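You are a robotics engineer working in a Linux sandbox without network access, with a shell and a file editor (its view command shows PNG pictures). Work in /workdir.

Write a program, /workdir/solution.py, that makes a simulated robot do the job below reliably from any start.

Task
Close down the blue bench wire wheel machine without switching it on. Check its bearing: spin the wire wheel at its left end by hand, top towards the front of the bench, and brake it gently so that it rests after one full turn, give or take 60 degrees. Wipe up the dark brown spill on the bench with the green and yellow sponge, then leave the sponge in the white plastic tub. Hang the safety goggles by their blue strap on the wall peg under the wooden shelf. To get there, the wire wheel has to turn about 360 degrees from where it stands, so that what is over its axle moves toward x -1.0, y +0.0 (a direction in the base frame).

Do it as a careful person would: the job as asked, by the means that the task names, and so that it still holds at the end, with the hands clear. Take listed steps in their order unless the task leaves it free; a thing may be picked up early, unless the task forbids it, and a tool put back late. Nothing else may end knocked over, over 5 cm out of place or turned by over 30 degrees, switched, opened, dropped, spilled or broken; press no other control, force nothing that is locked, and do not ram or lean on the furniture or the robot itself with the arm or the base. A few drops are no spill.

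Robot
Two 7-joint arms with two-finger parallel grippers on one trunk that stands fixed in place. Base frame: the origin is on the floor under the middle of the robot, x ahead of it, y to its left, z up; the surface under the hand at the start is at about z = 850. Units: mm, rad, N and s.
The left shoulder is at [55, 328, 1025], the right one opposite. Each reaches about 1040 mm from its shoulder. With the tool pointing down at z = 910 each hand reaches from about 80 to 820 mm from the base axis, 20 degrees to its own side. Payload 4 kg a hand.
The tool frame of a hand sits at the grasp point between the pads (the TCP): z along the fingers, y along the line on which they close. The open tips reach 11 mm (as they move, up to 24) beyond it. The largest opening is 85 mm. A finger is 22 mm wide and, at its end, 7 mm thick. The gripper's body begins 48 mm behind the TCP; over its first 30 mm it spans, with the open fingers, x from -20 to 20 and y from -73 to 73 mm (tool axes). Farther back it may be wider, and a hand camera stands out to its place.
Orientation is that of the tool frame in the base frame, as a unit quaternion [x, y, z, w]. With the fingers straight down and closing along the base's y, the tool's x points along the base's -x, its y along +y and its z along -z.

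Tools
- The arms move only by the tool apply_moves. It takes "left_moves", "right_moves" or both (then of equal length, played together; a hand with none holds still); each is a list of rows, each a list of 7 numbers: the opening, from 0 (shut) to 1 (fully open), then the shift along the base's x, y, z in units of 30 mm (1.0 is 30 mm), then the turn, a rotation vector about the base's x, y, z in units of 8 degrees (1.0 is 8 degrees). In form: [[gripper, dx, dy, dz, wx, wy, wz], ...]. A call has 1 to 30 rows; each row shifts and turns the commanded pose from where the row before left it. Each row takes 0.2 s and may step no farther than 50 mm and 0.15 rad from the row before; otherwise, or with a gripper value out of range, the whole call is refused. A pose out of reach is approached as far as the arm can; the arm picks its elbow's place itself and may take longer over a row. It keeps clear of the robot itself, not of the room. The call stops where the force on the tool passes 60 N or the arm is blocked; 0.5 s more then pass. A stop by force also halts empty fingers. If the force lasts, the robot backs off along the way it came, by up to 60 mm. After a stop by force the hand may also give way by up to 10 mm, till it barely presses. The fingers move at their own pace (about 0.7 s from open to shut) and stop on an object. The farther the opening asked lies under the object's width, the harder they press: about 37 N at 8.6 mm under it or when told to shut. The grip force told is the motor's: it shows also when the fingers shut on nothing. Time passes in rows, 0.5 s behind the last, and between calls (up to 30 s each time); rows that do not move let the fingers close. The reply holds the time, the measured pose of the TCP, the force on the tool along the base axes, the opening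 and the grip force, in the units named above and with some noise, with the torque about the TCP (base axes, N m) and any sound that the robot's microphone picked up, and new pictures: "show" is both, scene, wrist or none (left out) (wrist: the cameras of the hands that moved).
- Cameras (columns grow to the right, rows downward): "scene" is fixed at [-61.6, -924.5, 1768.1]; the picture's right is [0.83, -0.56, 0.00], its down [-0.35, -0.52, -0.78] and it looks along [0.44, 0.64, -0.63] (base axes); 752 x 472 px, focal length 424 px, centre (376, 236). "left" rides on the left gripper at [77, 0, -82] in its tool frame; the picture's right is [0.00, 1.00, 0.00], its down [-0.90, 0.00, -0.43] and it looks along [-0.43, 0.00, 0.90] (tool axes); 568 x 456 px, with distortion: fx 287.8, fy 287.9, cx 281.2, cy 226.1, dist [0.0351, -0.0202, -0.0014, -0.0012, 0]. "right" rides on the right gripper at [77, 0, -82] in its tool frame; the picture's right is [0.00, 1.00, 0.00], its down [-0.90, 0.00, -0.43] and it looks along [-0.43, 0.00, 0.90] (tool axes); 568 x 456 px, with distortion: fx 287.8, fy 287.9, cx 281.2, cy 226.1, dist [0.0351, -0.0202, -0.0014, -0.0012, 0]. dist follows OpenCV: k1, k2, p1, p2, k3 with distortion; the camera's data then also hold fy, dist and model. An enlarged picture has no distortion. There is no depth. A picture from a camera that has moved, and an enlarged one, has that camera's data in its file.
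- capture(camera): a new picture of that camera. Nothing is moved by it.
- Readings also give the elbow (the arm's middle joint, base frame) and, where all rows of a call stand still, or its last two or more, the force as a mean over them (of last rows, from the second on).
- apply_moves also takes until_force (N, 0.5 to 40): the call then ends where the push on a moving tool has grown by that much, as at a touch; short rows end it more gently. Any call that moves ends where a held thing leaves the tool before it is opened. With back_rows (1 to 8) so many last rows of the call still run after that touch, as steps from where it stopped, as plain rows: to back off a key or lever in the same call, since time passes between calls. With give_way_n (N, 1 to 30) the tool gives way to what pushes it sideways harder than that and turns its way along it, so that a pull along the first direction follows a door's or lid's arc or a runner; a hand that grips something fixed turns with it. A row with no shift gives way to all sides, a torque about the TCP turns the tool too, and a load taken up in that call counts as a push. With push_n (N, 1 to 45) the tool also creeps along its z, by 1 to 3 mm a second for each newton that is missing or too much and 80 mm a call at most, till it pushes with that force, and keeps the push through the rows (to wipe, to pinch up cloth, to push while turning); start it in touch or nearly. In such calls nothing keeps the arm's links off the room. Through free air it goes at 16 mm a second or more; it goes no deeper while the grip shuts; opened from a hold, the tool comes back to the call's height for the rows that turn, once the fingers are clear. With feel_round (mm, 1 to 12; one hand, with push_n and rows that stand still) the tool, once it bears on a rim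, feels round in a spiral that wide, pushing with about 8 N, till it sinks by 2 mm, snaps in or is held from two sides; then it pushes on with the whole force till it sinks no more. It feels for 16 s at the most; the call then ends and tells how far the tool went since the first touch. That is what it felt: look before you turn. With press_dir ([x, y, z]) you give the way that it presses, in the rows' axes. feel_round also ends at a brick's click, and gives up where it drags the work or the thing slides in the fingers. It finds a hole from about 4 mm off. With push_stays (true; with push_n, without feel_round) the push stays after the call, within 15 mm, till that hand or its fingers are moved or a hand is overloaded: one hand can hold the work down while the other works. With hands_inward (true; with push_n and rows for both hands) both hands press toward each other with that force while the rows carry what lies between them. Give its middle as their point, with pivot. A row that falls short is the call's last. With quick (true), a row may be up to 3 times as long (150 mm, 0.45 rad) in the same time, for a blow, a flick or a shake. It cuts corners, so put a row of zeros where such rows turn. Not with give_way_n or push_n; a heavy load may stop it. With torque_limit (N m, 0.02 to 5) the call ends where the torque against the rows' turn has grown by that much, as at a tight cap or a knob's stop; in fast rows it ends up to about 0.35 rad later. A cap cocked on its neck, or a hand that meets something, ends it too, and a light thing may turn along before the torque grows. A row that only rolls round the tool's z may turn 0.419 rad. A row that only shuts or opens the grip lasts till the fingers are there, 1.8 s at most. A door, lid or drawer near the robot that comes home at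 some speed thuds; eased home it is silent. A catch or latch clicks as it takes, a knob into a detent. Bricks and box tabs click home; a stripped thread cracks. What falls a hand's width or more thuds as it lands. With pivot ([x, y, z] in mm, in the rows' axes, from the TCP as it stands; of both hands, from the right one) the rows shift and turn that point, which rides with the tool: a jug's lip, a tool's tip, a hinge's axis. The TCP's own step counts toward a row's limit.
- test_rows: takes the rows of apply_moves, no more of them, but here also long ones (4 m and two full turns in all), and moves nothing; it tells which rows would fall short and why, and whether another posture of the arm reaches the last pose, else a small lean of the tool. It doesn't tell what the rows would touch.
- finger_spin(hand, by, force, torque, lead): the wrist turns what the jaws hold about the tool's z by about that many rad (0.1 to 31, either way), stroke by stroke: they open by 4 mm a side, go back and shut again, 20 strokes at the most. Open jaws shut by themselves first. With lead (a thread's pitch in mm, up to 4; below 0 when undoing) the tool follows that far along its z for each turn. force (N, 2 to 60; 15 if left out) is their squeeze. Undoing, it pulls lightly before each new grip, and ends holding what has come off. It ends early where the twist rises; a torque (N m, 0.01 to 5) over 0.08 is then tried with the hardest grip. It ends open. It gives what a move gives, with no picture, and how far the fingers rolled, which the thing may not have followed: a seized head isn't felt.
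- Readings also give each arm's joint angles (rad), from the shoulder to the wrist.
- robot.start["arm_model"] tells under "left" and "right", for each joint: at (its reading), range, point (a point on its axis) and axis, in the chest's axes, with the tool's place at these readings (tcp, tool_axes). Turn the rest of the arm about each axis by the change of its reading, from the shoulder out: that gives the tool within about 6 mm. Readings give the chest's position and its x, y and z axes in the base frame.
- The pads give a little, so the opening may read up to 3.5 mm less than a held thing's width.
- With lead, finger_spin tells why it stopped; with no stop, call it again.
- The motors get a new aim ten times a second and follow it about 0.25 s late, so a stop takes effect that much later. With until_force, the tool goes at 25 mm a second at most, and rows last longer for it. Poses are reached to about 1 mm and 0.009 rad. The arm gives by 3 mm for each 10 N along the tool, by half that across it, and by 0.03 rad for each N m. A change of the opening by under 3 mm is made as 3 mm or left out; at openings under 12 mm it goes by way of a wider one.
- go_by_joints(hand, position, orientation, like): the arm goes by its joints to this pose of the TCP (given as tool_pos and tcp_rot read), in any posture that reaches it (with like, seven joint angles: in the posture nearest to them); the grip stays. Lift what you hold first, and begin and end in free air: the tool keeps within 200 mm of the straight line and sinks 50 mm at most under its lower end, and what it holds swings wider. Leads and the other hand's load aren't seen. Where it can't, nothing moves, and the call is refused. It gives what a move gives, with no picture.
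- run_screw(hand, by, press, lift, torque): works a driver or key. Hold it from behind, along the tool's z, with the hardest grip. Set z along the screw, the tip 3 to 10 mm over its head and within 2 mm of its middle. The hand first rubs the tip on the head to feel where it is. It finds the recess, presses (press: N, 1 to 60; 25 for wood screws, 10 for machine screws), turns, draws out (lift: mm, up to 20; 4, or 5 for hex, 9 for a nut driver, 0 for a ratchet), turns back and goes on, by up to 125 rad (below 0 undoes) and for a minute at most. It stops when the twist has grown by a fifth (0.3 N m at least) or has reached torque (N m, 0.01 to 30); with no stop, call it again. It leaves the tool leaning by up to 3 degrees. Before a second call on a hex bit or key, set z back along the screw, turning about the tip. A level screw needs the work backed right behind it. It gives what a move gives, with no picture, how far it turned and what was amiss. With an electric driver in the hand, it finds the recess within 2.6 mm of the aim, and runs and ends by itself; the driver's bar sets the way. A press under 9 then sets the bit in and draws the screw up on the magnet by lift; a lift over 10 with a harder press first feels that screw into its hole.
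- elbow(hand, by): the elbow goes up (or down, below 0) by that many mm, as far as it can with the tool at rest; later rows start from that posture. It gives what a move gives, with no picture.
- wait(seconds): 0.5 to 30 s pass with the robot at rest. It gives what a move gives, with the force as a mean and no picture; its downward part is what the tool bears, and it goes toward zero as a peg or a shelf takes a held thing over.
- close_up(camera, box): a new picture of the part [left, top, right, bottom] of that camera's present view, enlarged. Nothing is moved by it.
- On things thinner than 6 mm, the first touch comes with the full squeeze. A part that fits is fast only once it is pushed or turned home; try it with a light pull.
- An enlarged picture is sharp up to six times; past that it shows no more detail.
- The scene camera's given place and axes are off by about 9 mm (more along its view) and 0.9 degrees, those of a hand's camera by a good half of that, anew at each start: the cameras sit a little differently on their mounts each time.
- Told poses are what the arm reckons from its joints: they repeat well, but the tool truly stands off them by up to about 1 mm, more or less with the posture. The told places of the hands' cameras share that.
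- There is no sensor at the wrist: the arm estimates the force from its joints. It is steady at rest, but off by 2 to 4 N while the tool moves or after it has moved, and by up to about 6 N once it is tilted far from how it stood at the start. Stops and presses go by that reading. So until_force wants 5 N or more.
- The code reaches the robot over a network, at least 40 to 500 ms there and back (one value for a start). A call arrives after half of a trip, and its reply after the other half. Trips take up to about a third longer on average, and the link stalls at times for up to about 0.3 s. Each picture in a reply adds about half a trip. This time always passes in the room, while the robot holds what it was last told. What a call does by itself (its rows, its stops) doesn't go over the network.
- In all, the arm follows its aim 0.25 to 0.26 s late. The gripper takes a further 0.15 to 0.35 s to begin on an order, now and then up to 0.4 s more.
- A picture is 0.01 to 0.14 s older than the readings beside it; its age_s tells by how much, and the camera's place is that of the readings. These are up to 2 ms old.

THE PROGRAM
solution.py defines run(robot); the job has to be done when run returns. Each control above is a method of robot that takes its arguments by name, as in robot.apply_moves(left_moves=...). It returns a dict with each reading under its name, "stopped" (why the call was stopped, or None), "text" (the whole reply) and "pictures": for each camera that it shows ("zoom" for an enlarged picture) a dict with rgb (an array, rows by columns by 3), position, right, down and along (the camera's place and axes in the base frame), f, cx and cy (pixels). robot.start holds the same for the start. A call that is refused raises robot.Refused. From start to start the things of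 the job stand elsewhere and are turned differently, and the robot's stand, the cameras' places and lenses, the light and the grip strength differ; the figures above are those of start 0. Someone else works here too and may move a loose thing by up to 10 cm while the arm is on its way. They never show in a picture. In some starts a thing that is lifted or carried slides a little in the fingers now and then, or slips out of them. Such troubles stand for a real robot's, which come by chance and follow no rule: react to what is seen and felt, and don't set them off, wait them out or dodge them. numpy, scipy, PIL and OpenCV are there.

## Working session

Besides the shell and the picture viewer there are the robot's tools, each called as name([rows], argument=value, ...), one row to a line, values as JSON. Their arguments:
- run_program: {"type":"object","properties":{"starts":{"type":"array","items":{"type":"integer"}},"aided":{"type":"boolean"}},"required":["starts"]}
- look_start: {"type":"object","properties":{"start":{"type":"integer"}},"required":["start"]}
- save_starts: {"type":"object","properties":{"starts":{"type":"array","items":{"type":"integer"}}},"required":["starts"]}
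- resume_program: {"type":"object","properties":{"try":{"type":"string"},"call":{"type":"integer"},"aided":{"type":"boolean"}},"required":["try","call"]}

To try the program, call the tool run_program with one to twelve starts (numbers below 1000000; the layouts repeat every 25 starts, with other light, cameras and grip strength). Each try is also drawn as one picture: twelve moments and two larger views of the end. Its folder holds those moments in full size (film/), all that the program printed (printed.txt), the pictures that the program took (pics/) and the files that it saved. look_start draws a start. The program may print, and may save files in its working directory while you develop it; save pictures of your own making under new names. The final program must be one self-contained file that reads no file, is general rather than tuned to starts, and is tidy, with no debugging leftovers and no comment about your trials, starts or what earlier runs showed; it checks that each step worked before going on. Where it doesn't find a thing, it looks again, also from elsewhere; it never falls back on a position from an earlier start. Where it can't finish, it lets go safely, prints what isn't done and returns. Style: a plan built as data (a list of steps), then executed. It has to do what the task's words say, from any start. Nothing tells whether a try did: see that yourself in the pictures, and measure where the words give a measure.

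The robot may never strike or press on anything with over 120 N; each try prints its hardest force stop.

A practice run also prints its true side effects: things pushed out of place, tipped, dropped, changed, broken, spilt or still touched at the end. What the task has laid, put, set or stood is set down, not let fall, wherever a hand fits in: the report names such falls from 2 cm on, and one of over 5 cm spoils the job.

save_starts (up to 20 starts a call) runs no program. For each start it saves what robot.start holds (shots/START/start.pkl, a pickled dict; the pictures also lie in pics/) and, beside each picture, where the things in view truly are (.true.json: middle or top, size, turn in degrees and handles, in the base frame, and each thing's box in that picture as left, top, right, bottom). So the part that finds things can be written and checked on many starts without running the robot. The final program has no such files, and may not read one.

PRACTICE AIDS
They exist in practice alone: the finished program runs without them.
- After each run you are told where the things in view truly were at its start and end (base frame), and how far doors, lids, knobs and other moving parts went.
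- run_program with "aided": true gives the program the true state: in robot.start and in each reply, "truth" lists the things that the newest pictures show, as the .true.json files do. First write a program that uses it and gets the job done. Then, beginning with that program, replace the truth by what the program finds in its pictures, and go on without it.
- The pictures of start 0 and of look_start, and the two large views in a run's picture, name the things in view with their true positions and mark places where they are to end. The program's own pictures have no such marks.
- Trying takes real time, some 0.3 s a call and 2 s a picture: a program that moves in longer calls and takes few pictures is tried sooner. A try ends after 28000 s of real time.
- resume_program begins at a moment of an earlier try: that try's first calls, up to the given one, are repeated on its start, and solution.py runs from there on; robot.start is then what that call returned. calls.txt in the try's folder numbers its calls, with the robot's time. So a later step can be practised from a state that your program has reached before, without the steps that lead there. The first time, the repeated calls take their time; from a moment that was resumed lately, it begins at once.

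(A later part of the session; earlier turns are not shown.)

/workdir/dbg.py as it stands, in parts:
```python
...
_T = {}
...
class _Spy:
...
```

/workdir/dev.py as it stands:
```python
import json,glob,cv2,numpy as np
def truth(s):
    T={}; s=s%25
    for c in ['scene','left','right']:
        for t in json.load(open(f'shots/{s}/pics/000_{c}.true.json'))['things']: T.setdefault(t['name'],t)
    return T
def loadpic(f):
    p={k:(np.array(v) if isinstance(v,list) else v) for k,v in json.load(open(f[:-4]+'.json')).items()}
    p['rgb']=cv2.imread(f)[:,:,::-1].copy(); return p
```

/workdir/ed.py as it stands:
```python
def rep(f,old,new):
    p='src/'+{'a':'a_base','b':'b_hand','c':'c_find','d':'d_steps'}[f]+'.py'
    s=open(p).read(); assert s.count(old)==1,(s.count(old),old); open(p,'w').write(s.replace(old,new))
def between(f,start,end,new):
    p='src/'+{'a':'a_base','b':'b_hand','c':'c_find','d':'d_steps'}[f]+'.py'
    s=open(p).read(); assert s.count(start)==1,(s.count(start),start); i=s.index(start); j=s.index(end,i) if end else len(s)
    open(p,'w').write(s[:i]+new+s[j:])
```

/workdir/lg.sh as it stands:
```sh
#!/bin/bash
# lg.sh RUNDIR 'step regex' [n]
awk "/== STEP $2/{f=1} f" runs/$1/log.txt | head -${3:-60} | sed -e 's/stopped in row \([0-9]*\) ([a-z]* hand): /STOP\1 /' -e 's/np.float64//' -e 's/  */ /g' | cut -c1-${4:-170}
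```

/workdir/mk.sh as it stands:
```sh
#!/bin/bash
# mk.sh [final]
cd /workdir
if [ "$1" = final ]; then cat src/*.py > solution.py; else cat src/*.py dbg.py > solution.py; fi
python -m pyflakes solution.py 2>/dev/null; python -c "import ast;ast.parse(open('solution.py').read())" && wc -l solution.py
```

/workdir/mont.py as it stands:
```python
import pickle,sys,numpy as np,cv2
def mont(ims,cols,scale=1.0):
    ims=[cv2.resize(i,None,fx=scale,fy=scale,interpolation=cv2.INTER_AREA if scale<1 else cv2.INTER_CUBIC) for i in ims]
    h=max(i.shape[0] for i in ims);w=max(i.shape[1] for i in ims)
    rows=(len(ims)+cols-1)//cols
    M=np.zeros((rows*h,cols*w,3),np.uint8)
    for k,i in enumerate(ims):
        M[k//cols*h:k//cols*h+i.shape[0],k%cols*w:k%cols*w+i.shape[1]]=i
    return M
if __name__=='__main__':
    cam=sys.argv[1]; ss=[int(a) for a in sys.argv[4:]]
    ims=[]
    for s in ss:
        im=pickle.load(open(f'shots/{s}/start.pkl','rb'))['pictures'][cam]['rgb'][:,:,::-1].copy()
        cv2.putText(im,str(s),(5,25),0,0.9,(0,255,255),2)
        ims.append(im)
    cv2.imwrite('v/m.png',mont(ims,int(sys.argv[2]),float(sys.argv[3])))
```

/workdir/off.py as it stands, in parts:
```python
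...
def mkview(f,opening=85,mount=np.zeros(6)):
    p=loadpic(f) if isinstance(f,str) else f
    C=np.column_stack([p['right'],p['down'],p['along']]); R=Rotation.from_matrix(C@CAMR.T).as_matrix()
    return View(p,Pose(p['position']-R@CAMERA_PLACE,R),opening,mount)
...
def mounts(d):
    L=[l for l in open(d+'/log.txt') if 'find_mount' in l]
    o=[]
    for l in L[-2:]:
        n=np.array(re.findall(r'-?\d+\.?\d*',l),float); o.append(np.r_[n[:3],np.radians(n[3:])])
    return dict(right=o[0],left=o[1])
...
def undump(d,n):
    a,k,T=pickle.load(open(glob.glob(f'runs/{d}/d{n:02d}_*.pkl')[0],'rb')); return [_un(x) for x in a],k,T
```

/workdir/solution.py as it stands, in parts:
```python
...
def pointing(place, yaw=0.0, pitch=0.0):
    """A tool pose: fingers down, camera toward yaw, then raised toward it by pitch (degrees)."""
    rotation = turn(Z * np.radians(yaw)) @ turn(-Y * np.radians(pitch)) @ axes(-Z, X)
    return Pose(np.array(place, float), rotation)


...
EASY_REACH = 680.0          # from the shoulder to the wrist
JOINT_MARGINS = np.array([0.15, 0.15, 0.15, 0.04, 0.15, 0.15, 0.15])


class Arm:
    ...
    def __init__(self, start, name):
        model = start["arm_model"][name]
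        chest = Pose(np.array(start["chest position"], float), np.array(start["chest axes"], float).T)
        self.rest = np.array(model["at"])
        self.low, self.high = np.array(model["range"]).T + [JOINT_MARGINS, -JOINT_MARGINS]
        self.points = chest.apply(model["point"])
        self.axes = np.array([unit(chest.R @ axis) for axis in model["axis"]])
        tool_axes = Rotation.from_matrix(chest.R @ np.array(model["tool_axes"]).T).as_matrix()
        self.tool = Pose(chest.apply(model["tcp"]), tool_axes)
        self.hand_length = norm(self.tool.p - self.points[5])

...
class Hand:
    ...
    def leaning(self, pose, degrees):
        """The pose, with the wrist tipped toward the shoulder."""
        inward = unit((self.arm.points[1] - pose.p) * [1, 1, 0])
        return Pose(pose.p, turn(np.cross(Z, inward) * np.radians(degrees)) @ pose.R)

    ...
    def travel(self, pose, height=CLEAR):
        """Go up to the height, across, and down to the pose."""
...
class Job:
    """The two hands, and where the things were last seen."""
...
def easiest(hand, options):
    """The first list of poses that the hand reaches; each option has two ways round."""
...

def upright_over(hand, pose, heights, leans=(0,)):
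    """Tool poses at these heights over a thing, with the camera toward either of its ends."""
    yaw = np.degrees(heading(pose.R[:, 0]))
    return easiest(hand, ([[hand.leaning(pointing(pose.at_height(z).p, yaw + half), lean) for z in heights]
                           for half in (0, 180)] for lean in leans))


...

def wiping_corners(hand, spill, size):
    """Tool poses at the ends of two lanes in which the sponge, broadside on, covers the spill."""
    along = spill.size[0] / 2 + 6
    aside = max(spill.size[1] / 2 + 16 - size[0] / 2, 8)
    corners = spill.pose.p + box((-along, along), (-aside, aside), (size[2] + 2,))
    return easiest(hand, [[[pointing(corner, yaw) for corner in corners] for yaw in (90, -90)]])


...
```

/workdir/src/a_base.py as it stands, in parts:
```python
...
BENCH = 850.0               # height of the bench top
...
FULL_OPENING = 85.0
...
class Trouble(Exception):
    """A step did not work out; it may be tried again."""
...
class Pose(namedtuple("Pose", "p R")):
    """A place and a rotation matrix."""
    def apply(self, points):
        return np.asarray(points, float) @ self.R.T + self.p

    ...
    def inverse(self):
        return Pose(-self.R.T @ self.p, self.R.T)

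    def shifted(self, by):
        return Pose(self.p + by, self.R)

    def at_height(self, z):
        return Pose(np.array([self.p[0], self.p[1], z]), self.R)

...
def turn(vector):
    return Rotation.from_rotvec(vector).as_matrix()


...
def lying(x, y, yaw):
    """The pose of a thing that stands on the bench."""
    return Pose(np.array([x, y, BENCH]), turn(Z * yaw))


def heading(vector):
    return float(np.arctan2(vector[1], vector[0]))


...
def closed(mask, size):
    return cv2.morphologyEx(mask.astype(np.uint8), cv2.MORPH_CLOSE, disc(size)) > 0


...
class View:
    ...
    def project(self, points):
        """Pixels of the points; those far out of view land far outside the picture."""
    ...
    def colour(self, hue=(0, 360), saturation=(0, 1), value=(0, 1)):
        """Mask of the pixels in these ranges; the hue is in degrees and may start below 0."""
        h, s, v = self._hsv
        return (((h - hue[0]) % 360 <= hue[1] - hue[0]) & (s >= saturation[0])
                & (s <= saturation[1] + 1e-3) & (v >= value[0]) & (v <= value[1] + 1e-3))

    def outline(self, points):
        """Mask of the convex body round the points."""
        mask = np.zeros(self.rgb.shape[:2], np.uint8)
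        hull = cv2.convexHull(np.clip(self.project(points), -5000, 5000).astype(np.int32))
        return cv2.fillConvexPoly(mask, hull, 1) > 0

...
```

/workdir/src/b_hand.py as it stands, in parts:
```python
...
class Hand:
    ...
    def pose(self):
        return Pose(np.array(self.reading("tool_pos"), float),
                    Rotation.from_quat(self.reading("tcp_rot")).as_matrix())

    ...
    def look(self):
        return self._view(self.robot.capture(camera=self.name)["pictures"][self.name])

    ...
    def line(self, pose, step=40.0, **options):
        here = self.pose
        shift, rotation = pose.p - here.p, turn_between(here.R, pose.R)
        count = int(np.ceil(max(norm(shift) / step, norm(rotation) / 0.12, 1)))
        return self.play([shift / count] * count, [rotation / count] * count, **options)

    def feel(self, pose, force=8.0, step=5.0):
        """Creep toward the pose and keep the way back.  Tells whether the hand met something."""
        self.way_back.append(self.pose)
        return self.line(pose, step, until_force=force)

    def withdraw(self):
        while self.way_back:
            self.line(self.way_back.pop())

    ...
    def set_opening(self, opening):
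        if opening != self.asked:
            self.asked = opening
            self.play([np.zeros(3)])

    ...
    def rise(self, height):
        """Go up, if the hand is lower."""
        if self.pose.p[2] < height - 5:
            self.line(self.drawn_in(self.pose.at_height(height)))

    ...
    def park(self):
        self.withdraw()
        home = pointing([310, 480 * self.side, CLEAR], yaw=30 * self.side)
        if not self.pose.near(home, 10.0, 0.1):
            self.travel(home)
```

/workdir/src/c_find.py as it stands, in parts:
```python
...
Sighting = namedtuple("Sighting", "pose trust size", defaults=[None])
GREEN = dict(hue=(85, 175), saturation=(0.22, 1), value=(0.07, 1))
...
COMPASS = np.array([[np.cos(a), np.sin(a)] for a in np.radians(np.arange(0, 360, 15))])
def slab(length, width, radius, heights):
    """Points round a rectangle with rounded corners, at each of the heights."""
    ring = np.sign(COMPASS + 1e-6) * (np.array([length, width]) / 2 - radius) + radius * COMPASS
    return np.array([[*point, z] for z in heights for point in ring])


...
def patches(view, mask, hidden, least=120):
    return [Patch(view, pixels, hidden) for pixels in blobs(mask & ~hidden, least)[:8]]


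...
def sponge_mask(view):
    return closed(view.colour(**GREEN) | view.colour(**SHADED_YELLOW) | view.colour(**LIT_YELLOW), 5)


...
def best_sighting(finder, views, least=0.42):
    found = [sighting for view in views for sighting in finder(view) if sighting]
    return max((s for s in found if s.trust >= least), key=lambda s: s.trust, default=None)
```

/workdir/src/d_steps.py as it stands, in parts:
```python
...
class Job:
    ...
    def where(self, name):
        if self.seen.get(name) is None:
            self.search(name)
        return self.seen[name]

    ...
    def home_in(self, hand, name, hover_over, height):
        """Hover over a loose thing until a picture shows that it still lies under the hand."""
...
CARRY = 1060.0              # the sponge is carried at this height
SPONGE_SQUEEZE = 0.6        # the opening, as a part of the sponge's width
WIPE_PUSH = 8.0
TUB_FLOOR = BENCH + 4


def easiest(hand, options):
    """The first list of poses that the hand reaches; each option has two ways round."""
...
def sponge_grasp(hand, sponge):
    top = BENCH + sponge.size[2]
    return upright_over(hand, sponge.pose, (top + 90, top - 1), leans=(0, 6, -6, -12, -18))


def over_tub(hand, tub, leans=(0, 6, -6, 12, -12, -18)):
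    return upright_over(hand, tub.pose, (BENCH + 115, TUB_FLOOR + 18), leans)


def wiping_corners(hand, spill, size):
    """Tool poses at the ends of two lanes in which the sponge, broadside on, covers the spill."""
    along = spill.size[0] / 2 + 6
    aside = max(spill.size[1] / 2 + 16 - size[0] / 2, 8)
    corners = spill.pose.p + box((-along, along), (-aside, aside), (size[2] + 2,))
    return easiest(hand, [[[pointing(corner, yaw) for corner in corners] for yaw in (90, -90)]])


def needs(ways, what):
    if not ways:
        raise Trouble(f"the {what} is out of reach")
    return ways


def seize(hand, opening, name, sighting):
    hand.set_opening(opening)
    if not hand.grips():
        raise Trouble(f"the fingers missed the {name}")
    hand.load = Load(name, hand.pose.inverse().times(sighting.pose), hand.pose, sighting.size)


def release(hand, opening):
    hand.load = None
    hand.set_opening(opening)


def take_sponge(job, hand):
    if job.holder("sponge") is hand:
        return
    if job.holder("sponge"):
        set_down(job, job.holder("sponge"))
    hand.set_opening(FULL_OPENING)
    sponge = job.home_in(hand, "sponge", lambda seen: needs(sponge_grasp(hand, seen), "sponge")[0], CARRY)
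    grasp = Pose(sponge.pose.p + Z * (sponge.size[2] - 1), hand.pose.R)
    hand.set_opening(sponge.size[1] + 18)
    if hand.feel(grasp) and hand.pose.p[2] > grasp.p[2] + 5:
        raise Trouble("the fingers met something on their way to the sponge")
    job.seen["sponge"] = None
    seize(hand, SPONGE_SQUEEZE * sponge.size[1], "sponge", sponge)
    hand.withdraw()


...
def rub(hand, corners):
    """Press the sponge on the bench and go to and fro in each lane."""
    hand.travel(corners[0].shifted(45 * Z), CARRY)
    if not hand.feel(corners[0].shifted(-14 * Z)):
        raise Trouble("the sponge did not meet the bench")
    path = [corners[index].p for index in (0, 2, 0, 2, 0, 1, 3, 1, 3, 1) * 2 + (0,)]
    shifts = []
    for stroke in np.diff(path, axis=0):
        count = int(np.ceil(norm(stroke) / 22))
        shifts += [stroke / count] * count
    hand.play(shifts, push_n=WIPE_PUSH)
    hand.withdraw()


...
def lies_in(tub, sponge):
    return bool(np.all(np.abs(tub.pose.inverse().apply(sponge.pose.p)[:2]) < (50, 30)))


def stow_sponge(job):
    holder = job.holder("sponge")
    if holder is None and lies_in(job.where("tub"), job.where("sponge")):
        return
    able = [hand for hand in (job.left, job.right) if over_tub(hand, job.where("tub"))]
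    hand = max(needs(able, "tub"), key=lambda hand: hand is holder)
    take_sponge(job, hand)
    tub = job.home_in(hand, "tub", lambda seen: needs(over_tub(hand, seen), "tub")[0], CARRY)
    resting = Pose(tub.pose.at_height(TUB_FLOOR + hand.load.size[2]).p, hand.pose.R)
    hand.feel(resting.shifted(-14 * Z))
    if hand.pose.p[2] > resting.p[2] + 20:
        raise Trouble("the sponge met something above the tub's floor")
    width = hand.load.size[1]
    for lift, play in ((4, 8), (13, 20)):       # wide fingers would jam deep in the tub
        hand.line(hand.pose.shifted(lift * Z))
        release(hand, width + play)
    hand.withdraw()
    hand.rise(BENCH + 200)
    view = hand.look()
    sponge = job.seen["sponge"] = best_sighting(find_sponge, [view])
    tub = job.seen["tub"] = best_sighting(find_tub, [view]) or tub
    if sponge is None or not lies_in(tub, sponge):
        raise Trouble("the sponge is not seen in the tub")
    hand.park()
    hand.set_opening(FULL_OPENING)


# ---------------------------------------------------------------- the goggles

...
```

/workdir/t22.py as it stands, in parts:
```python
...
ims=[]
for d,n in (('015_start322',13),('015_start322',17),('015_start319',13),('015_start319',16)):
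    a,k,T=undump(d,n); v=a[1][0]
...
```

```bash
cd /workdir && python - <<'E'
from ed import *
rep('d','''SPONGE_SQUEEZE = 0.6        # the opening, as a part of the sponge's width
''','''SPONGE_SQUEEZE = 0.61       # the opening, as a part of the sponge's width
SPONGE_DEPTH = 4.0          # the TCP goes this far below the sponge's top
''')
rep('d','''TUB_FLOOR = BENCH + 4
''','''TUB_FLOOR = BENCH + 4
# The fingers open as they rise (lift, play round the sponge); wider, they would jam in the tub.
LETTING_GO = [(4, 7), (15, 13)]
''')
rep('d','(top + 90, top - 1)','(top + 90, top - SPONGE_DEPTH)')
rep('d','Z * (sponge.size[2] - 1)','Z * (sponge.size[2] - SPONGE_DEPTH)')
rep('d','(-aside, aside), (size[2] + 2,))','(-aside, aside), (size[2] - SPONGE_DEPTH,))')
rep('d','corners[0].shifted(45 * Z), CARRY)','corners[0].shifted(50 * Z), CARRY)')
rep('d','hand.feel(corners[0].shifted(-14 * Z))','hand.feel(corners[0].shifted(-12 * Z))')
between('d','def stow_sponge(job):','# ---------------------------------------------------------------- the goggles','''def lay_in_tub(hand, tub):
    """Set the sponge on the tub's floor, and see that it does not come up with the fingers."""
    length, width, height = size = hand.load.size
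    resting = Pose(tub.pose.at_height(TUB_FLOOR + height).p, hand.pose.R)
    hand.feel(resting.shifted(-14 * Z))
    above = max(hand.pose.p[2] - resting.p[2], 0)
    if above > 20:
        raise Trouble("the sponge met something above the tub's floor")
    for lift, play in LETTING_GO:
        hand.line(resting.shifted((above + lift) * Z))
        release(hand, width + play)
    hand.withdraw()
    view = hand.look()
    if sponge_mask(view).sum() > 1.5 * view.outline(tub.pose.apply(slab(length, width, 6, (0, height)))).sum():
        hand.feel(resting)
        seize(hand, SPONGE_SQUEEZE * width, "sponge", Sighting(tub.pose, 0.5, size))
        raise Trouble("the sponge came up with the fingers")


def stow_sponge(job):
    holder = job.holder("sponge")
    if holder is None and lies_in(job.where("tub"), job.where("sponge")):
        return
    able = [hand for hand in (job.left, job.right) if over_tub(hand, job.where("tub"))]
    hand = max(needs(able, "tub"), key=lambda hand: hand is holder)
    take_sponge(job, hand)
    tub = job.home_in(hand, "tub", lambda seen: needs(over_tub(hand, seen), "tub")[0], CARRY)
    lay_in_tub(hand, tub)
    hand.rise(BENCH + 200)
    view = hand.look()
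    sponge = job.seen["sponge"] = best_sighting(find_sponge, [view])
    tub = job.seen["tub"] = best_sighting(find_tub, [view]) or tub
    if sponge is None or not lies_in(tub, sponge):
        raise Trouble("the sponge is not seen in the tub")
    hand.park()
    hand.set_opening(FULL_OPENING)


''')
E
cat > t25.py <<'E'
from off import *
for d in sorted(glob.glob('runs/018_start*')):
    d=d[5:]; o=[]
    for n in (1,2):
        a,k,T=undump(d,n); v=a[1][0]
        p=lying(*v.tool.p[:2],heading(v.tool.R[:,0]))
        o.append((a[0].__name__[5:],round(sponge_mask(v).sum()/v.outline(p.apply(slab(90,60,6,(0,32)))).sum(),2)))
    print(d,o)
E
python t25.py | sed 's/np.float64//g'
```

```text
018_start400 [('sponge', (1.08)), ('tub', (1.94))]
018_start401 [('sponge', (1.07)), ('tub', (2.08))]
018_start402 [('sponge', (1.09)), ('tub', (2.02))]
018_start403 [('sponge', (1.1)), ('tub', (2.06))]
018_start404 [('sponge', (1.11)), ('tub', (2.11))]
018_start406 [('sponge', (1.06)), ('tub', (1.99))]
018_start407 [('sponge', (1.08)), ('tub', (2.05))]
018_start408 [('sponge', (1.08)), ('tub', (2.01))]
018_start409 [('sponge', (1.09)), ('tub', (1.94))]
018_start410 [('sponge', (1.08)), ('tub', (1.98))]
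018_start412 [('sponge', (1.07)), ('tub', (1.91))]
018_start416 [('sponge', (1.08)), ('tub', (2.01))]
```

```bash
cd /workdir && ./mk.sh
```

```text
1492 solution.py
```

run_program(starts=[506,510,520])

```text
start 506: the program ran to its end; ended at 366 s after 198 calls; force stops 0; side effects: none; picture: runs/024_start506/film.png
truly, at the start (base frame, mm): wire wheel middle [650.0, -148.0, 980.0], turned to 0.0 degrees (shut 0.0, open 360.0); sponge middle [192.0, 19.0, 866.0]; plastic tub middle [242.0, 405.0, 873.0], turned 145.0 degrees; safety goggles middle [305.0, -331.0, 887.0], turned 30.0 degrees; hammer middle [494.0, 480.0, 866.0], turned -86.0 degrees; tape measure middle [495.0, 200.0, 883.0], turned -70.0 degrees; wire wheel switch middle [567.0, -238.0, 885.0], turned to -0.0 degrees (shut 0.0, open 35.0); pliers middle [606.0, 298.0, 858.0], turned -85.0 degrees; cross screwdriver middle [594.0, 540.0, 865.0], turned -82.0 degrees; steel bar middle [440.0, -20.0, 856.0], turned -90.0 degrees; steel bar middle [490.0, -20.0, 856.0], turned -87.0 degrees; wing nut middle [648.0, 102.0, 874.0], turned -157.0 degrees; flat screwdriver middle [654.0, 540.0, 865.0], turned -93.0 degrees; nut middle [629.0, 78.0, 868.0], turned -121.0 degrees
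truly, at the end (base frame, mm): wire wheel middle [650.0, -148.0, 980.0], turned to 361.2 degrees (shut 0.0, open 360.0); sponge middle [242.0, 407.0, 870.0]; plastic tub middle [243.0, 407.0, 873.0], turned 145.0 degrees; safety goggles middle [774.0, -99.0, 1225.0], turned -95.0 degrees; hammer middle [494.0, 480.0, 866.0], turned -86.0 degrees
truly, parts that move: wire wheel turns from 0 (shut) to 360 (open) degrees: 0 at the start, -1.2 to 361.2 on the way, 361.2 at the end; wire wheel switch turns from 0 (shut) to 35 (open) degrees: -0 at the start, -0 to -0 on the way, -0 at the end
Could not yet leave the sponge in the tub: the sponge came up with the fingers.
All is done.

start 510: the program ran to its end; ended at 372 s after 178 calls; force stops 0; side effects: none; picture: runs/024_start510/film.png
truly, at the start (base frame, mm): wire wheel middle [750.0, -298.0, 980.0], turned to 0.0 degrees (shut 0.0, open 360.0); sponge middle [342.0, -71.0, 866.0]; plastic tub middle [415.0, 305.0, 873.0], turned -65.0 degrees; safety goggles middle [368.0, -545.0, 887.0], turned 160.0 degrees; steel bar middle [540.0, -170.0, 856.0], turned -90.0 degrees; hammer middle [580.0, 289.0, 866.0], turned -86.0 degrees; sanding block middle [580.0, 509.0, 865.0], turned -10.0 degrees; wire wheel switch middle [667.0, -388.0, 885.0], turned to -0.0 degrees (shut 0.0, open 35.0); steel bar middle [590.0, -170.0, 856.0], turned -87.0 degrees; cross screwdriver middle [680.0, 349.0, 865.0], turned -82.0 degrees
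truly, at the end (base frame, mm): wire wheel middle [750.0, -298.0, 980.0], turned to 360.1 degrees (shut 0.0, open 360.0); sponge middle [413.0, 299.0, 870.0]; plastic tub middle [412.0, 300.0, 873.0], turned -65.0 degrees; safety goggles middle [877.0, -252.0, 1226.0], turned -81.0 degrees
truly, parts that move: wire wheel turns from 0 (shut) to 360 (open) degrees: 0 at the start, -1.6 to 361.2 on the way, 360.1 at the end; wire wheel switch turns from 0 (shut) to 35 (open) degrees: -0 at the start, -0 to -0 on the way, -0 at the end
Could not yet leave the sponge in the tub: the sponge came up with the fingers.
All is done.

start 520: the program ran to its end; ended at 368 s after 181 calls; force stops 0; side effects: none; picture: runs/024_start520/film.png
truly, at the start (base frame, mm): wire wheel middle [800.0, -248.0, 980.0], turned to 0.0 degrees (shut 0.0, open 360.0); sponge middle [421.0, -19.0, 866.0]; plastic tub middle [370.0, 381.0, 873.0], turned 54.0 degrees; safety goggles middle [517.0, -468.0, 887.0], turned 176.0 degrees; hammer middle [630.0, 423.0, 866.0], turned -86.0 degrees; tape measure middle [630.0, 144.0, 883.0], turned -70.0 degrees; steel bar middle [590.0, -120.0, 856.0], turned -90.0 degrees; wire wheel switch middle [717.0, -338.0, 885.0], turned to -0.0 degrees (shut 0.0, open 35.0); steel bar middle [640.0, -120.0, 856.0], turned -87.0 degrees
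truly, at the end (base frame, mm): wire wheel middle [800.0, -248.0, 980.0], turned to 360.7 degrees (shut 0.0, open 360.0); sponge middle [370.0, 379.0, 870.0]; plastic tub middle [369.0, 381.0, 873.0], turned 54.0 degrees; safety goggles middle [922.0, -201.0, 1225.0], turned -76.0 degrees
truly, parts that move: wire wheel turns from 0 (shut) to 360 (open) degrees: 0 at the start, -1.6 to 360.7 on the way, 360.7 at the end; wire wheel switch turns from 0 (shut) to 35 (open) degrees: -0 at the start, -0 to -0 on the way, -0 at the end
All is done.
```

```bash
cd /workdir && ./lg.sh 024_start506 wipe 24 120 | tail -14; ./lg.sh 024_start506 leave 32 120;  ./lg.sh 024_start510 leave 30 120 | tail -24; ls runs/024_start506/pics | tail -32 | tr '\n' ' '
```

```text
 116 t199 ap l [192.2 17.7 881.9] F [0. 1.2 7. ] w 38.9 g 10.1 q [ 1.1 0.3 -0. 2.1 0. 0.7 -0. ] 
 117 t201 ap l [190.5 19.1 969.2] F [ 0.1 -0.4 0.3] w 38.3 g 7.6 q [ 1.1 0.2 -0.1 1.9 0. 1. -0. ] 
 118 t202 ap l [ 190.8 19.3 1061.1] F [0.1 1. 0.4] w 38.3 g 7.5 q [ 1.1 0.1 -0.1 1.7 0. 1.3 -0. ] 
 119 t204 ap l [ 277.5 -139.4 1059.2] F [-1.3 0.7 0.5] w 38.3 g 7.5 q [ 1.1 0.5 -0.1 1.1 0. 1.5 0.4] 
 120 t205 ap l [ 277.1 -137. 927.6] F [0.3 0.6 0.8] w 38.3 g 7.3 q [ 1.1 0.6 -0.1 1.4 0.1 1.1 0.4] 
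 121 t209 ap l [ 278.4 -138.4 883. ] F [-1. 0.9 4.9] w 39.2 g 8.7 q [ 1.1 0.6 -0.1 1.5 0. 1. 0.4] {'until_force': 8.0} S
 122 t215 ap l [ 357.1 -106.8 878.3] F [-5. 0.4 7.7] w 39.2 g 9.7 q [ 0.9 0.7 -0.1 1.5 0.1 1. 0.5] {'push_n': 8.0} 
 123 t222 ap l [ 323.2 -105.8 878.9] F [4.5 0.7 6.9] w 39.2 g 9.7 q [ 0.9 0.6 -0.2 1.5 0.1 1. 0.4] {'push_n': 8.0} 
 124 t225 ap l [ 278.8 -136.2 877.6] F [0.5 7.3 8. ] w 39.2 g 9.7 q [ 1. 0.7 -0.2 1.5 0.1 1. 0.3] {'push_n': 8.0} 
 125 t226 ap l [ 276. -139. 923.6] F [0.1 1.5 0.2] w 38.3 g 7.9 q [ 1. 0.6 -0.2 1.4 0.1 1.1 0.3] 
 126 t228 ap l [ 319. -36.5 1064.6] F [-0.6 0.6 0.3] w 38.3 g 7.9 q [ 0.8 0.3 -0.2 1.4 0.1 1.4 0.6] 
 127 capture {'camera': 'left'}
# stain_left 0.0
== END True turn 359.75 peg None
== STEP leave the sponge in the tub
 128 t231 go l [ 279.9 185.6 1062. ] F [-0.5 0.7 2.4] w 38.3 g 7.8 q [ 0.5 -0. -0.1 1.8 0. 1.4 0.8] 
 129 t234 go l [ 242.1 407.3 1059.6] F [ 0.1 1.5 -0.2] w 38.3 g 7.5 q [-0.4 -0.2 0. 2. 0. 1.4 1. ] 
 130 t236 ap l [241.4 406.8 965. ] F [ 0.1 0.5 -0.2] w 38.3 g 8.1 q [-0.4 -0.1 0.1 2.2 0. 1.1 1. ] 
 131 capture {'camera': 'left'}
# dump 2
# best_sighting find_tub [241.7 405.6 850. ] yaw 145 trust 0.50 None
 132 t237 ap l [241.9 405.4 965.4] F [-0.1 1.1 -0.1] w 38.3 g 8.1 q [-0.4 -0.1 0. 2.2 0. 1.1 1. ] 
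 133 t242 ap l [242.7 405.6 888.2] F [-0.8 0.3 5.1] w 38.9 g 8.9 q [-0.4 0.1 0.1 2.4 -0. 0.8 1. ] {'until_force': 8.0} S
 134 t243 ap l [241.5 405.2 891.4] F [-0.7 0.1 3.1] w 38.3 g 8.5 q [-0.4 0.1 0.1 2.4 -0. 0.8 1. ] 
 135 t244 ap l [241.4 405.1 891.5] F [-1.2 0. 2.1] w 67.5 g 0.1 q [-0.4 0.1 0.1 2.4 -0. 0.8 1. ] 
 136 t245 ap l [241.9 405.5 903.7] F [-0.2 1. 0.4] w 67.5 g 0.0 q [-0.4 0. 0.1 2.4 -0. 0.8 1. ] 
 137 t246 ap l [241.4 405.4 903.3] F [-0.1 1.5 0.1] w 73.7 g 0.1 q [-0.4 0. 0.1 2.4 -0. 0.8 1. ] 
 138 t247 ap l [242. 405.3 965.6] F [-1.8 0. -0.8] w 73.7 g 0.0 q [-0.3 -0.1 0.1 2.2 0. 1.1 1. ] 
 139 capture {'camera': 'left'}
 140 t252 ap l [242.3 406.1 886.4] F [0.1 1.3 4.7] w 73.7 g 0.0 q [-0.3 0.1 0.1 2.4 -0. 0.8 1. ] {'until_force': 8.0} 
 141 t254 ap l [242.7 406.4 887.4] F [-0.4 0.3 6.8] w 39.2 g 9.7 q [-0.3 0.1 0.1 2.4 -0. 0.8 1. ] 
!! TROUBLE [('carry_out', 1408), ('stow_sponge', 1220), ('lay_in_tub', 1209)] <run_path>.Trouble: the sponge came up wit
 142 t255 ap l [241.4 404.4 963.7] F [ 0.6 -0.5 -0.9] w 38.3 g 6.6 q [-0.3 -0.1 0.1 2.2 0. 1.1 1. ] 
 143 t256 ap l [242. 405.7 964.8] F [-0.5 -1.3 -0.4] w 38.1 g 6.5 q [-0.3 -0.1 0.1 2.2 0. 1.1 1. ] 
 144 capture {'camera': 'left'}
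# dump 3
# best_sighting find_tub [243.7 408.4 850. ] yaw 145 trust 0.49 None
 145 t258 ap l [243.1 408.5 964.7] F [-0.3 -0.2 -0.6] w 38.1 g 6.2 q [-0.3 -0.1 0.1 2.2 0. 1.1 1. ] 
 146 t262 ap l [243.9 409. 891.7] F [-0.7 0.6 3.4] w 38.9 g 8.4 q [-0.3 0.1 0.1 2.4 -0. 0.8 1. ] {'until_force': 8.0} ST
 147 t263 ap l [242.4 407.5 895.5] F [-0.7 0.8 1.2] w 38.3 g 7.2 q [-0.3 0.1 0.1 2.4 -0. 0.8 1. ] 
 148 t264 ap l [242.8 407.6 894.9] F [-0.7 0.3 0.2] w 67.2 g 0.0 q [-0.3 0.1 0.1 2.4 -0. 0.8 1. ] 
 149 t265 ap l [244.2 408.6 907.4] F [-2.1 0.5 0.3] w 67.2 g 0.1 q [-0.3 0. 0.1 2.4 -0. 0.9 1. ] 
 150 t267 ap l [243.9 408.9 907.2] F [-2. 0.5 0.3] w 73.2 g 0.1 q [-0.3 0. 0.1 2.4 -0. 0.9 1. ] 
 151 t268 ap l [243. 408.5 964.4] F [-0.7 0.6 1.1] w 73.2 g 0.0 q [-0.3 -0.1 0.1 2.2 0. 1.1 1. ] 
 152 capture {'camera': 'left'}
 153 t270 ap l [ 243.6 409.2 1049.9] F [-0.4 0.6 0.8] w 73.2 g 0.0 q [-0.3 -0.2 0.1 2. 0. 1.4 1. ] 
# best_sighting find_tub [415.2 304.5 850. ] yaw 115 trust 0.50 None
 111 t227 ap r [415.7 303.4 962.9] F [0.5 1.5 0.6] w 38.4 g 8.0 q [ 1.1 1. -0. 0.6 0. 1.4 0.9] 
 112 t232 ap r [416.1 306.5 887. ] F [0. 0.8 3. ] w 38.7 g 8.6 q [ 1. 1. -0. 0.8 0. 1.2 0.9] {'until_force': 8.0} STOP19
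 113 t233 ap r [414.5 303.1 889.6] F [0.3 0.4 2.2] w 38.7 g 7.9 q [ 1.1 1. -0. 0.8 0. 1.2 0.9] 
 114 t234 ap r [414.4 303. 888.4] F [-0.3 0.7 1.7] w 67.6 g 0.1 q [ 1.1 1. -0. 0.8 0. 1.2 0.9] 
 115 t235 ap r [414.9 305.3 903. ] F [-0.4 0.6 1.3] w 67.6 g 0.0 q [ 1. 1. -0. 0.7 0. 1.2 0.9] 
 116 t237 ap r [415.8 304.7 902.4] F [-0.8 0.9 1.4] w 73.6 g 0.1 q [ 1. 1. -0. 0.7 0. 1.2 0.9] 
 117 t238 ap r [415.2 303.7 962.5] F [ 0.5 2. -0.3] w 73.6 g 0.2 q [ 1. 1. -0. 0.6 0. 1.4 0.9] 
 118 capture {'camera': 'right'}
 119 t243 ap r [415.8 304.4 890.4] F [-0.3 1.2 5. ] w 73.6 g 0.0 q [ 1. 1. -0. 0.8 0. 1.2 0.9] {'until_force': 8.0} 
 120 t245 ap r [415.4 304.1 889.9] F [ 0.1 -0.7 4.6] w 38.7 g 8.1 q [ 1. 1. -0. 0.8 0. 1.2 0.9] 
!! TROUBLE [('carry_out', 1408), ('stow_sponge', 1220), ('lay_in_tub', 1209)] <run_path>.Trouble: the sponge came up wit
 121 t246 ap r [414.9 302.9 958.2] F [-0.3 1.6 0.2] w 38.0 g 6.1 q [ 1. 1. -0. 0.6 0. 1.4 0.9] 
 122 t248 ap r [415.2 304.3 965.1] F [0.1 0.5 0.2] w 38.0 g 6.0 q [ 1. 1. -0. 0.6 0. 1.4 0.9] 
 123 capture {'camera': 'right'}
# dump 3
# best_sighting find_tub [412.2 302. 850. ] yaw 115 trust 0.48 None
 124 t250 ap r [412. 303. 965.8] F [0.3 1.3 1.3] w 38.0 g 5.6 q [ 1.1 1.2 -0. 0.1 0. 1.8 1. ] 
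 125 t254 ap r [413.4 302.2 892.2] F [-0.5 1.4 3.8] w 38.7 g 7.6 q [ 1. 1.1 -0.1 0.6 0.1 1.4 0.9] {'until_force': 8.0} S
 126 t255 ap r [411.2 301.2 895.7] F [0.6 2.9 2.4] w 38.4 g 7.6 q [ 1.1 1.1 -0. 0.5 0. 1.4 0.9] 
 127 t257 ap r [411. 300. 892.] F [-0.7 2.4 1.7] w 67.6 g 0.0 q [ 1.1 1.1 -0. 0.5 0. 1.5 0.9] 
 128 t258 ap r [412.2 302.3 906.4] F [ 0. 1.5 -0.1] w 67.2 g 0.1 q [ 1. 1.1 -0.1 0.5 0. 1.5 1. ] 
 129 t259 ap r [412.3 302.5 907. ] F [0.5 1.5 0.7] w 73.6 g 0.0 q [ 1. 1.1 -0.1 0.5 0. 1.5 1. ] 
 130 t261 ap r [411.7 303.4 966.5] F [-0.5 1.2 0.5] w 73.6 g 0.0 q [ 1.1 1.2 -0. 0.1 0. 1.7 0.9] 
120_zoom.json 120_zoom.png 122_zoom.json 122_zoom.png 136_left.json 136_left.png 154_left.json 154_left.png 158_left.json 158_left.png 167_left.json 167_left.png 173_left.json 173_left.png 181_left.json 181_left.png 184_left.json 184_left.png 193_right.json 193_right.png 196_right.json 196_right.png 204_right.json 204_right.png 210_right.json 210_right.png 217_right.json 217_right.png 220_right.json 220_right.png 228_right.json 228_right.png 
```

```bash
cd /workdir && ls runs/024_start510/pics | grep png | tail -17 | tr '\n' ' '; python - <<'E'
import cv2,glob
from mont import mont
a=['runs/024_start506/pics/%s_left.png'%n for n in (158,167,181)]
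b=[f for f in sorted(glob.glob('runs/024_start510/pics/*_right.png'))]
print(b)
cv2.imwrite('v/m.png',mont([cv2.imread(f) for f in a+b[-13:-10]],3,1))
E
```

```text
089_zoom.png 097_zoom.png 099_zoom.png 113_right.png 132_right.png 137_right.png 146_right.png 151_right.png 160_right.png 163_right.png 173_right.png 177_right.png 185_right.png 190_right.png 198_right.png 200_right.png 209_right.png ['runs/024_start510/pics/000_right.png', 'runs/024_start510/pics/004_right.png', 'runs/024_start510/pics/006_right.png', 'runs/024_start510/pics/010_right.png', 'runs/024_start510/pics/113_right.png', 'runs/024_start510/pics/132_right.png', 'runs/024_start510/pics/137_right.png', 'runs/024_start510/pics/146_right.png', 'runs/024_start510/pics/151_right.png', 'runs/024_start510/pics/160_right.png', 'runs/024_start510/pics/163_right.png', 'runs/024_start510/pics/173_right.png', 'runs/024_start510/pics/177_right.png', 'runs/024_start510/pics/185_right.png', 'runs/024_start510/pics/190_right.png', 'runs/024_start510/pics/198_right.png', 'runs/024_start510/pics/200_right.png', 'runs/024_start510/pics/209_right.png']
```

View /workdir/v/m.png

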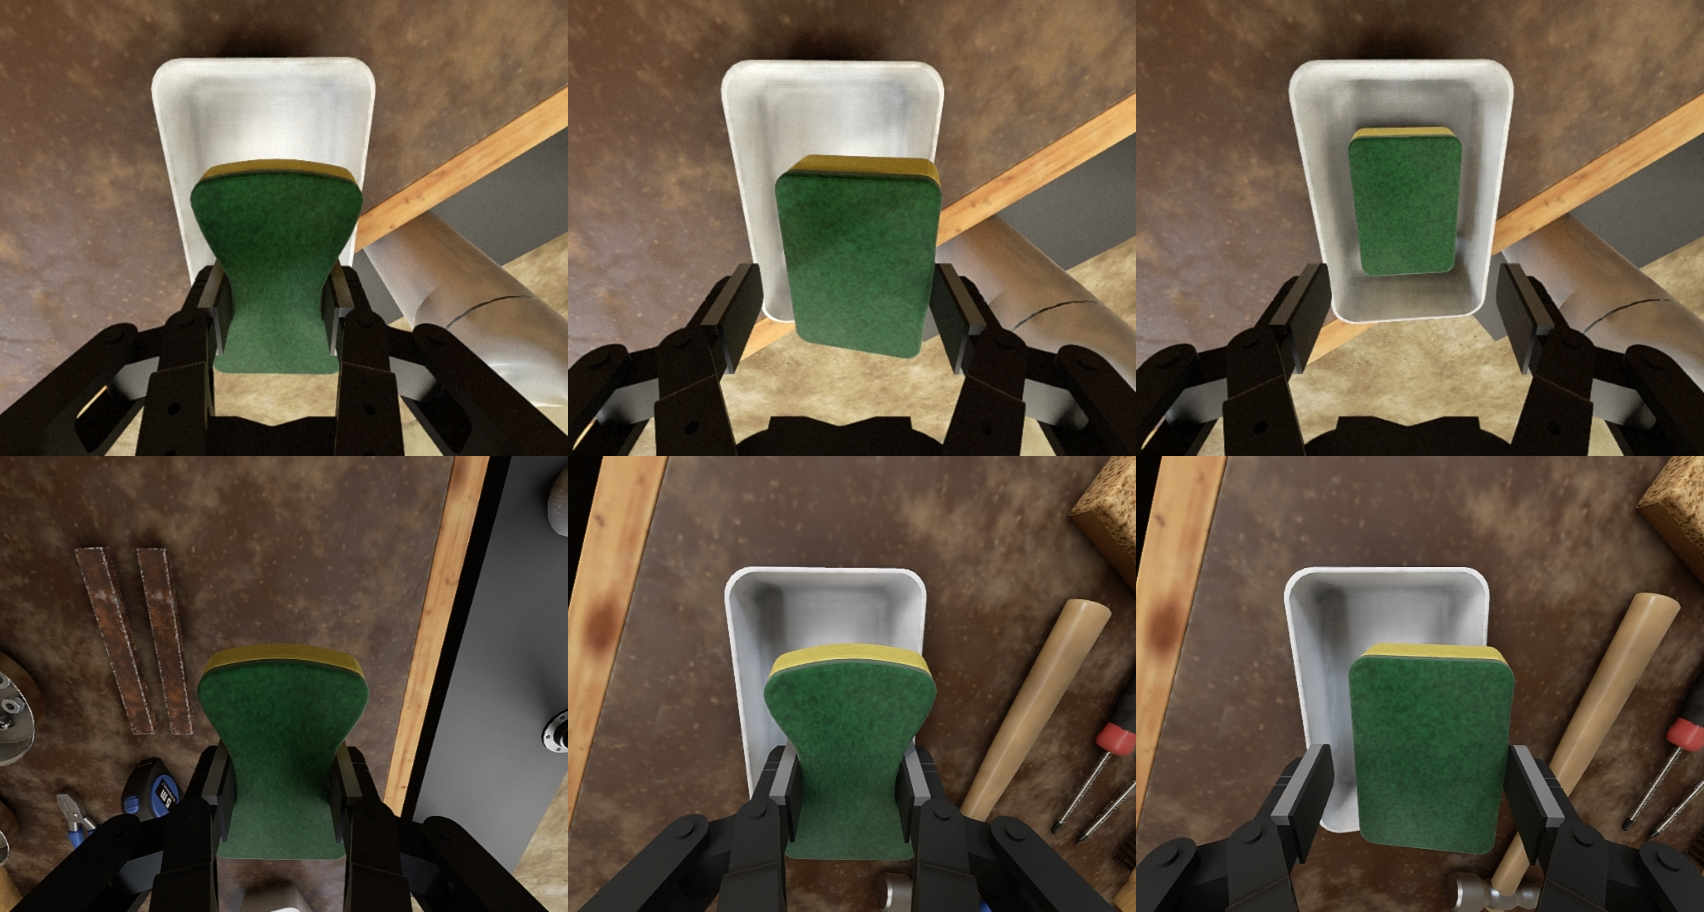

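```bash
cd /workdir && cat > t26.py <<'E'
from off import *
def fit(v,name):
    g=closed(v.colour(**GREEN),5); p=patches(v,g,v.hidden*False)[0]; p.cut[:]=False
    top=slab(90,60,6,(0,))
    def body(n): return v.tool.apply(Pose(n[:3],turn(n[3:])).apply(top))
    f=least_squares(lambda n:p.extent-(v.project(body(n))@COMPASS.T).max(0),[0,0,8,0,0,0],loss='soft_l1',x_scale=[1,1,1,.02,.02,.02])
    o=v.opening; print(name,'op',o,'top centre',f.x[:3],'rot',np.degrees(f.x[3:]),'tip',round(24-13*(o/85)**2,1),'gap to pads',round(o/2-30-f.x[1],1),round(o/2-30+f.x[1],1),'rms',round(np.sqrt(np.mean(f.fun**2)),1))
for d,n in (('018_start410',3),('018_start410',5),('015_start305',3),('015_start318',3),('015_start306',3),('015_start313',3),('015_start319',3)):
    a,k,T=undump(d,n); fit(a[1][0],d+str(n))
    if 'sponge' in T: print('   true',a[1][0].tool.inverse().apply(T['sponge']['centre']))
fit(mkview('runs/024_start506/pics/167_left.png',73.7,mounts('runs/024_start506')['left']),'506')
fit(mkview('runs/024_start510/pics/146_right.png',73.6,mounts('runs/024_start510')['right']),'510')
E
python t26.py
```

```text
018_start4103 op 80.2 top centre [1.6 7.2 5.8] rot [-3.1 -4.5 -0.2] tip 12.4 gap to pads 2.9 17.3 rms 0.5
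018_start4105 op 84.7 top centre [ 3.3 10.4  2.5] rot [  0.6 -11.6   1.5] tip 11.1 gap to pads 1.9 22.8 rms 0.7
015_start3053 op 63.7 top centre [2.5 0.8 2.4] rot [-0.7 -0.3  0.1] tip 16.7 gap to pads 1.0 2.7 rms 0.7
   true [ 0.1 -0.6 19.8]
015_start3183 op 63.6 top centre [3.5 1.2 2.7] rot [ 0.7 -0.1 -0.2] tip 16.7 gap to pads 0.6 3.0 rms 1.4
   true [-1.5  0.6 21.6]
015_start3063 op 63.5 top centre [0.5 1.4 3.5] rot [ 5.7  6.  -0.5] tip 16.7 gap to pads 0.3 3.2 rms 0.6
   true [-1.5 -0.4 21.2]
015_start3133 op 63.6 top centre [2.6 0.7 2.6] rot [-6.5 12.5 -1.2] tip 16.7 gap to pads 1.1 2.5 rms 2.5
   true [ 0.5  0.  20.1]
015_start3193 op 63.2 top centre [ 3.6 -0.3  2.2] rot [-0.8  0.   0.1] tip 16.8 gap to pads 1.9 1.3 rms 0.7
   true [-0.9  0.5 20.7]
506 op 73.7 top centre [ 2.9  3.9 11.6] rot [-11.3   3.6  -1. ] tip 14.2 gap to pads 2.9 10.8 rms 4.6
510 op 73.6 top centre [1.8 4.5 9.4] rot [-6.1 -5.6  0.1] tip 14.3 gap to pads 2.3 11.3 rms 1.0
```

```bash
cd /workdir && python - <<'E'
from ed import *
rep('b','''JOINT_MARGINS = np.array([0.15, 0.15, 0.15, 0.04, 0.15, 0.15, 0.15])
''','''# How far each joint keeps from the low and the high end of its range.
JOINT_MARGINS = np.array([[0.15, 0.15, 0.15, 0.25, 0.15, 0.15, 0.15],
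                          [-0.15, -0.15, -0.15, -0.04, -0.15, -0.15, -0.15]])
''')
rep('b','.T + [JOINT_MARGINS, -JOINT_MARGINS]','.T + JOINT_MARGINS')
rep('d','''# The fingers open as they rise (lift, play round the sponge); wider, they would jam in the tub.
LETTING_GO = [(4, 7), (15, 13)]
''','''TUB_PLAY = 8.3              # between the open fingers and the sponge; more would jam them in the tub
SLIDE_OFF = (13.0, -48.0)   # the TCP from the tub's middle toward the camera: at the sponge, and off its end
''')
between('d','def upright_over(','def wiping_corners','''def upright_over(hand, pose, places, leans):
    """Tool poses over a thing, with the camera toward either of its ends.

    Each place is a distance toward the camera and a height over the bench.
    """
    ends = [turn(Z * half) @ pose.R[:, 0] for half in (0, np.pi)]
    return easiest(hand, ([[hand.leaning(pointing(pose.p + along * end + up * Z, np.degrees(heading(end))), lean)
                            for along, up in places] for end in ends] for lean in leans))


def sponge_grasp(hand, sponge):
    height = sponge.size[2]
    return upright_over(hand, sponge.pose, [(0, height + 90), (0, height - SPONGE_DEPTH)], (0, 6, -6, -12, -18))


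def over_tub(hand, tub, leans=(0, 6, -6, 12, -12, -18)):
    return upright_over(hand, tub.pose, [(along, up) for along in SLIDE_OFF for up in (115, 25)], leans)


''')
between('d','def lay_in_tub(','def stow_sponge','''def lay_in_tub(hand, tub):
    """Set the sponge on the tub's floor, and slide the open fingers off its end."""
    length, width, height = size = hand.load.size
    along = tub.pose.R[:, 0] * np.sign(tub.pose.R[:, 0] @ hand.pose.R[:, 0])
    resting, beside = (Pose(tub.pose.at_height(TUB_FLOOR + height + 4).p + place * along, hand.pose.R)
                       for place in SLIDE_OFF)
    hand.feel(resting.shifted(-18 * Z))
    if hand.pose.p[2] > resting.p[2] + 16:
        raise Trouble("the sponge met something above the tub's floor")
    hand.line(resting.at_height(max(hand.pose.p[2], resting.p[2])))
    release(hand, width + TUB_PLAY)
    hand.line(beside, step=15.0)
    hand.line(beside.shifted(35 * Z), step=15.0)
    view = hand.look()
    lying_there = view.outline(resting.apply(slab(length, width, 6, (4, height))))
    ratio = sponge_mask(view).sum() / lying_there.sum(); print(f"ratio {ratio:.2f}", end=" ")
    if ratio > 1.35:
        hand.line(beside, step=15.0)
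        hand.line(resting.shifted(-4 * Z), step=15.0)
        seize(hand, SPONGE_SQUEEZE * width, "sponge", Sighting(tub.pose, 0.5, size))
        raise Trouble("the sponge came up with the fingers")
    hand.withdraw()


''')
E
cat > e9.py <<'E'

def run(robot):
    robot=_Spy(robot); job=Job(robot); h=job.left
    def sp():
        h.look(); t=_T['sponge']; k=np.array(t['corners']); a=k[1]-k[0]; b=k[2]-k[1]; d=a if np.hypot(*a[:2])>np.hypot(*b[:2]) else b
        return Sighting(lying(*t['centre'][:2],np.arctan2(d[1],d[0])),1,(90,60,32))
    def tb():
        t=_T['plastic tub']; return Sighting(lying(*(np.array(t['centre'][:2])+rng.normal(0,1.5,2)),np.radians(t['yaw']+rng.normal(0,1))),1)
    rng=np.random.default_rng(1)
    job.right.park(); h.travel(pointing([330,150,1100],0),1100)
    for i in range(14):
        if not h.load:
            s=sp(); hover,g=sponge_grasp(h,s); g=g.shifted(Z*(4*(i>0)+[0,-2,2][i%3]))
            h.set_opening(66.5 if i else 78); h.travel(hover,1000 if i==0 else 960); h.line(g,step=15); seize(h,36.6,'sponge',s); h.line(hover)
        h.look(); o=h.pose.inverse().apply(_T['sponge']['centre']); tub=tb(); h.travel(over_tub(h,tub)[0],1000 if i==0 else 960)
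        try: lay_in_tub(h,tub)
        except Trouble as t: print('TROUBLE',t,end=' '); h.withdraw()
        h.look(); t=_T['plastic tub']; c=lying(*t['centre'][:2],np.radians(t['yaw'])).inverse().apply(_T['sponge']['centre'])
        print('in',o.round(),'sponge',c.round(),'tub',t['centre'][:2])
    h.rise(1100)
E
cat src/*.py dbg.py e9.py > solution.py
```

```text
(no output)
```

run_program(starts=[1], aided=true)

```text
start 1: the program ran to its end; ended at 329 s after 226 calls; force stops 0; side effects: sponge tipped; sponge was laid on the spill, not wiped over it; picture: runs/025_start1/film.png
truly, at the start (base frame, mm): wire wheel middle [700.0, -98.0, 980.0], turned to 0.0 degrees (shut 0.0, open 360.0); sponge middle [277.0, 80.0, 866.0]; plastic tub middle [360.0, 334.0, 873.0], turned -92.0 degrees; safety goggles middle [528.0, -339.0, 887.0], turned 58.0 degrees; tape measure middle [495.0, 250.0, 883.0], turned -70.0 degrees; hammer middle [495.0, 530.0, 866.0], turned -86.0 degrees; pliers middle [607.0, 348.0, 858.0], turned -85.0 degrees; wire wheel switch middle [617.0, -188.0, 885.0], turned to -0.0 degrees (shut 0.0, open 35.0); wing nut middle [649.0, 152.0, 874.0], turned -157.0 degrees; nut middle [630.0, 128.0, 868.0], turned -121.0 degrees; steel bar middle [490.0, 30.0, 856.0], turned -90.0 degrees; cross screwdriver middle [595.0, 590.0, 865.0], turned -82.0 degrees; washer middle [637.0, 98.0, 865.0], turned 128.0 degrees; steel bar middle [540.0, 30.0, 856.0], turned -87.0 degrees; nut middle [681.0, 152.0, 868.0], turned -84.0 degrees; bolt middle [663.0, 122.0, 873.0], turned 90.0 degrees
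truly, at the end (base frame, mm): wire wheel middle [700.0, -98.0, 980.0], turned to 0.0 degrees (shut 0.0, open 360.0); sponge middle [302.0, 337.0, 887.0]; plastic tub middle [316.0, 328.0, 873.0], turned -86.0 degrees; safety goggles middle [528.0, -339.0, 887.0], turned 58.0 degrees; tape measure middle [495.0, 250.0, 883.0], turned -70.0 degrees; hammer middle [495.0, 530.0, 866.0], turned -86.0 degrees; pliers middle [607.0, 348.0, 858.0], turned -85.0 degrees; steel bar middle [490.0, 30.0, 856.0], turned -90.0 degrees
truly, parts that move: wire wheel turns from 0 (shut) to 360 (open) degrees: 0 at the start, 0 to 0 on the way, 0 at the end; wire wheel switch turns from 0 (shut) to 35 (open) degrees: -0 at the start, -0 to -0 on the way, -0 at the end
ratio 1.09 in [-0. -1. 21.] sponge [-14.   1.  20.] tub [360.0, 333.0]
ratio 1.08 in [-1. -0. 19.] sponge [-15.  -2.  20.] tub [356.0, 333.0]
ratio 1.08 in [-1. -0. 24.] sponge [-13.  -2.  20.] tub [352.0, 333.0]
ratio 1.08 in [-0. -0. 19.] sponge [-13.   1.  20.] tub [349.0, 333.0]
ratio 1.07 in [ 1. -1. 16.] sponge [-13.  -2.  20.] tub [348.0, 333.0]
ratio 1.08 in [ 1. -0. 22.] sponge [-13.   0.  20.] tub [347.0, 333.0]
ratio 1.07 in [-0. -0. 20.] sponge [-12.  -2.  20.] tub [344.0, 332.0]
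ratio 1.08 in [ 0.  0. 17.] sponge [-16.  -0.  20.] tub [341.0, 332.0]
ratio 1.06 in [-1.  0. 22.] sponge [-8. -1. 20.] tub [336.0, 332.0]
ratio 1.07 in [ 0.  0. 21.] sponge [-13.  -2.  20.] tub [335.0, 332.0]
ratio 1.07 in [-0.  1. 18.] sponge [-11.   3.  20.] tub [336.0, 332.0]
ratio 1.07 in [ 0.  0. 22.] sponge [-13.   4.  20.] tub [340.0, 332.0]
ratio 0.82 in [ 0.  4. 22.] sponge [-12.   9.  37.] tub [332.0, 331.0]
TROUBLE the sponge left the left hand in [-1. -6. -1.] sponge [-10. -13.  37.] tub [316.0, 328.0]
```

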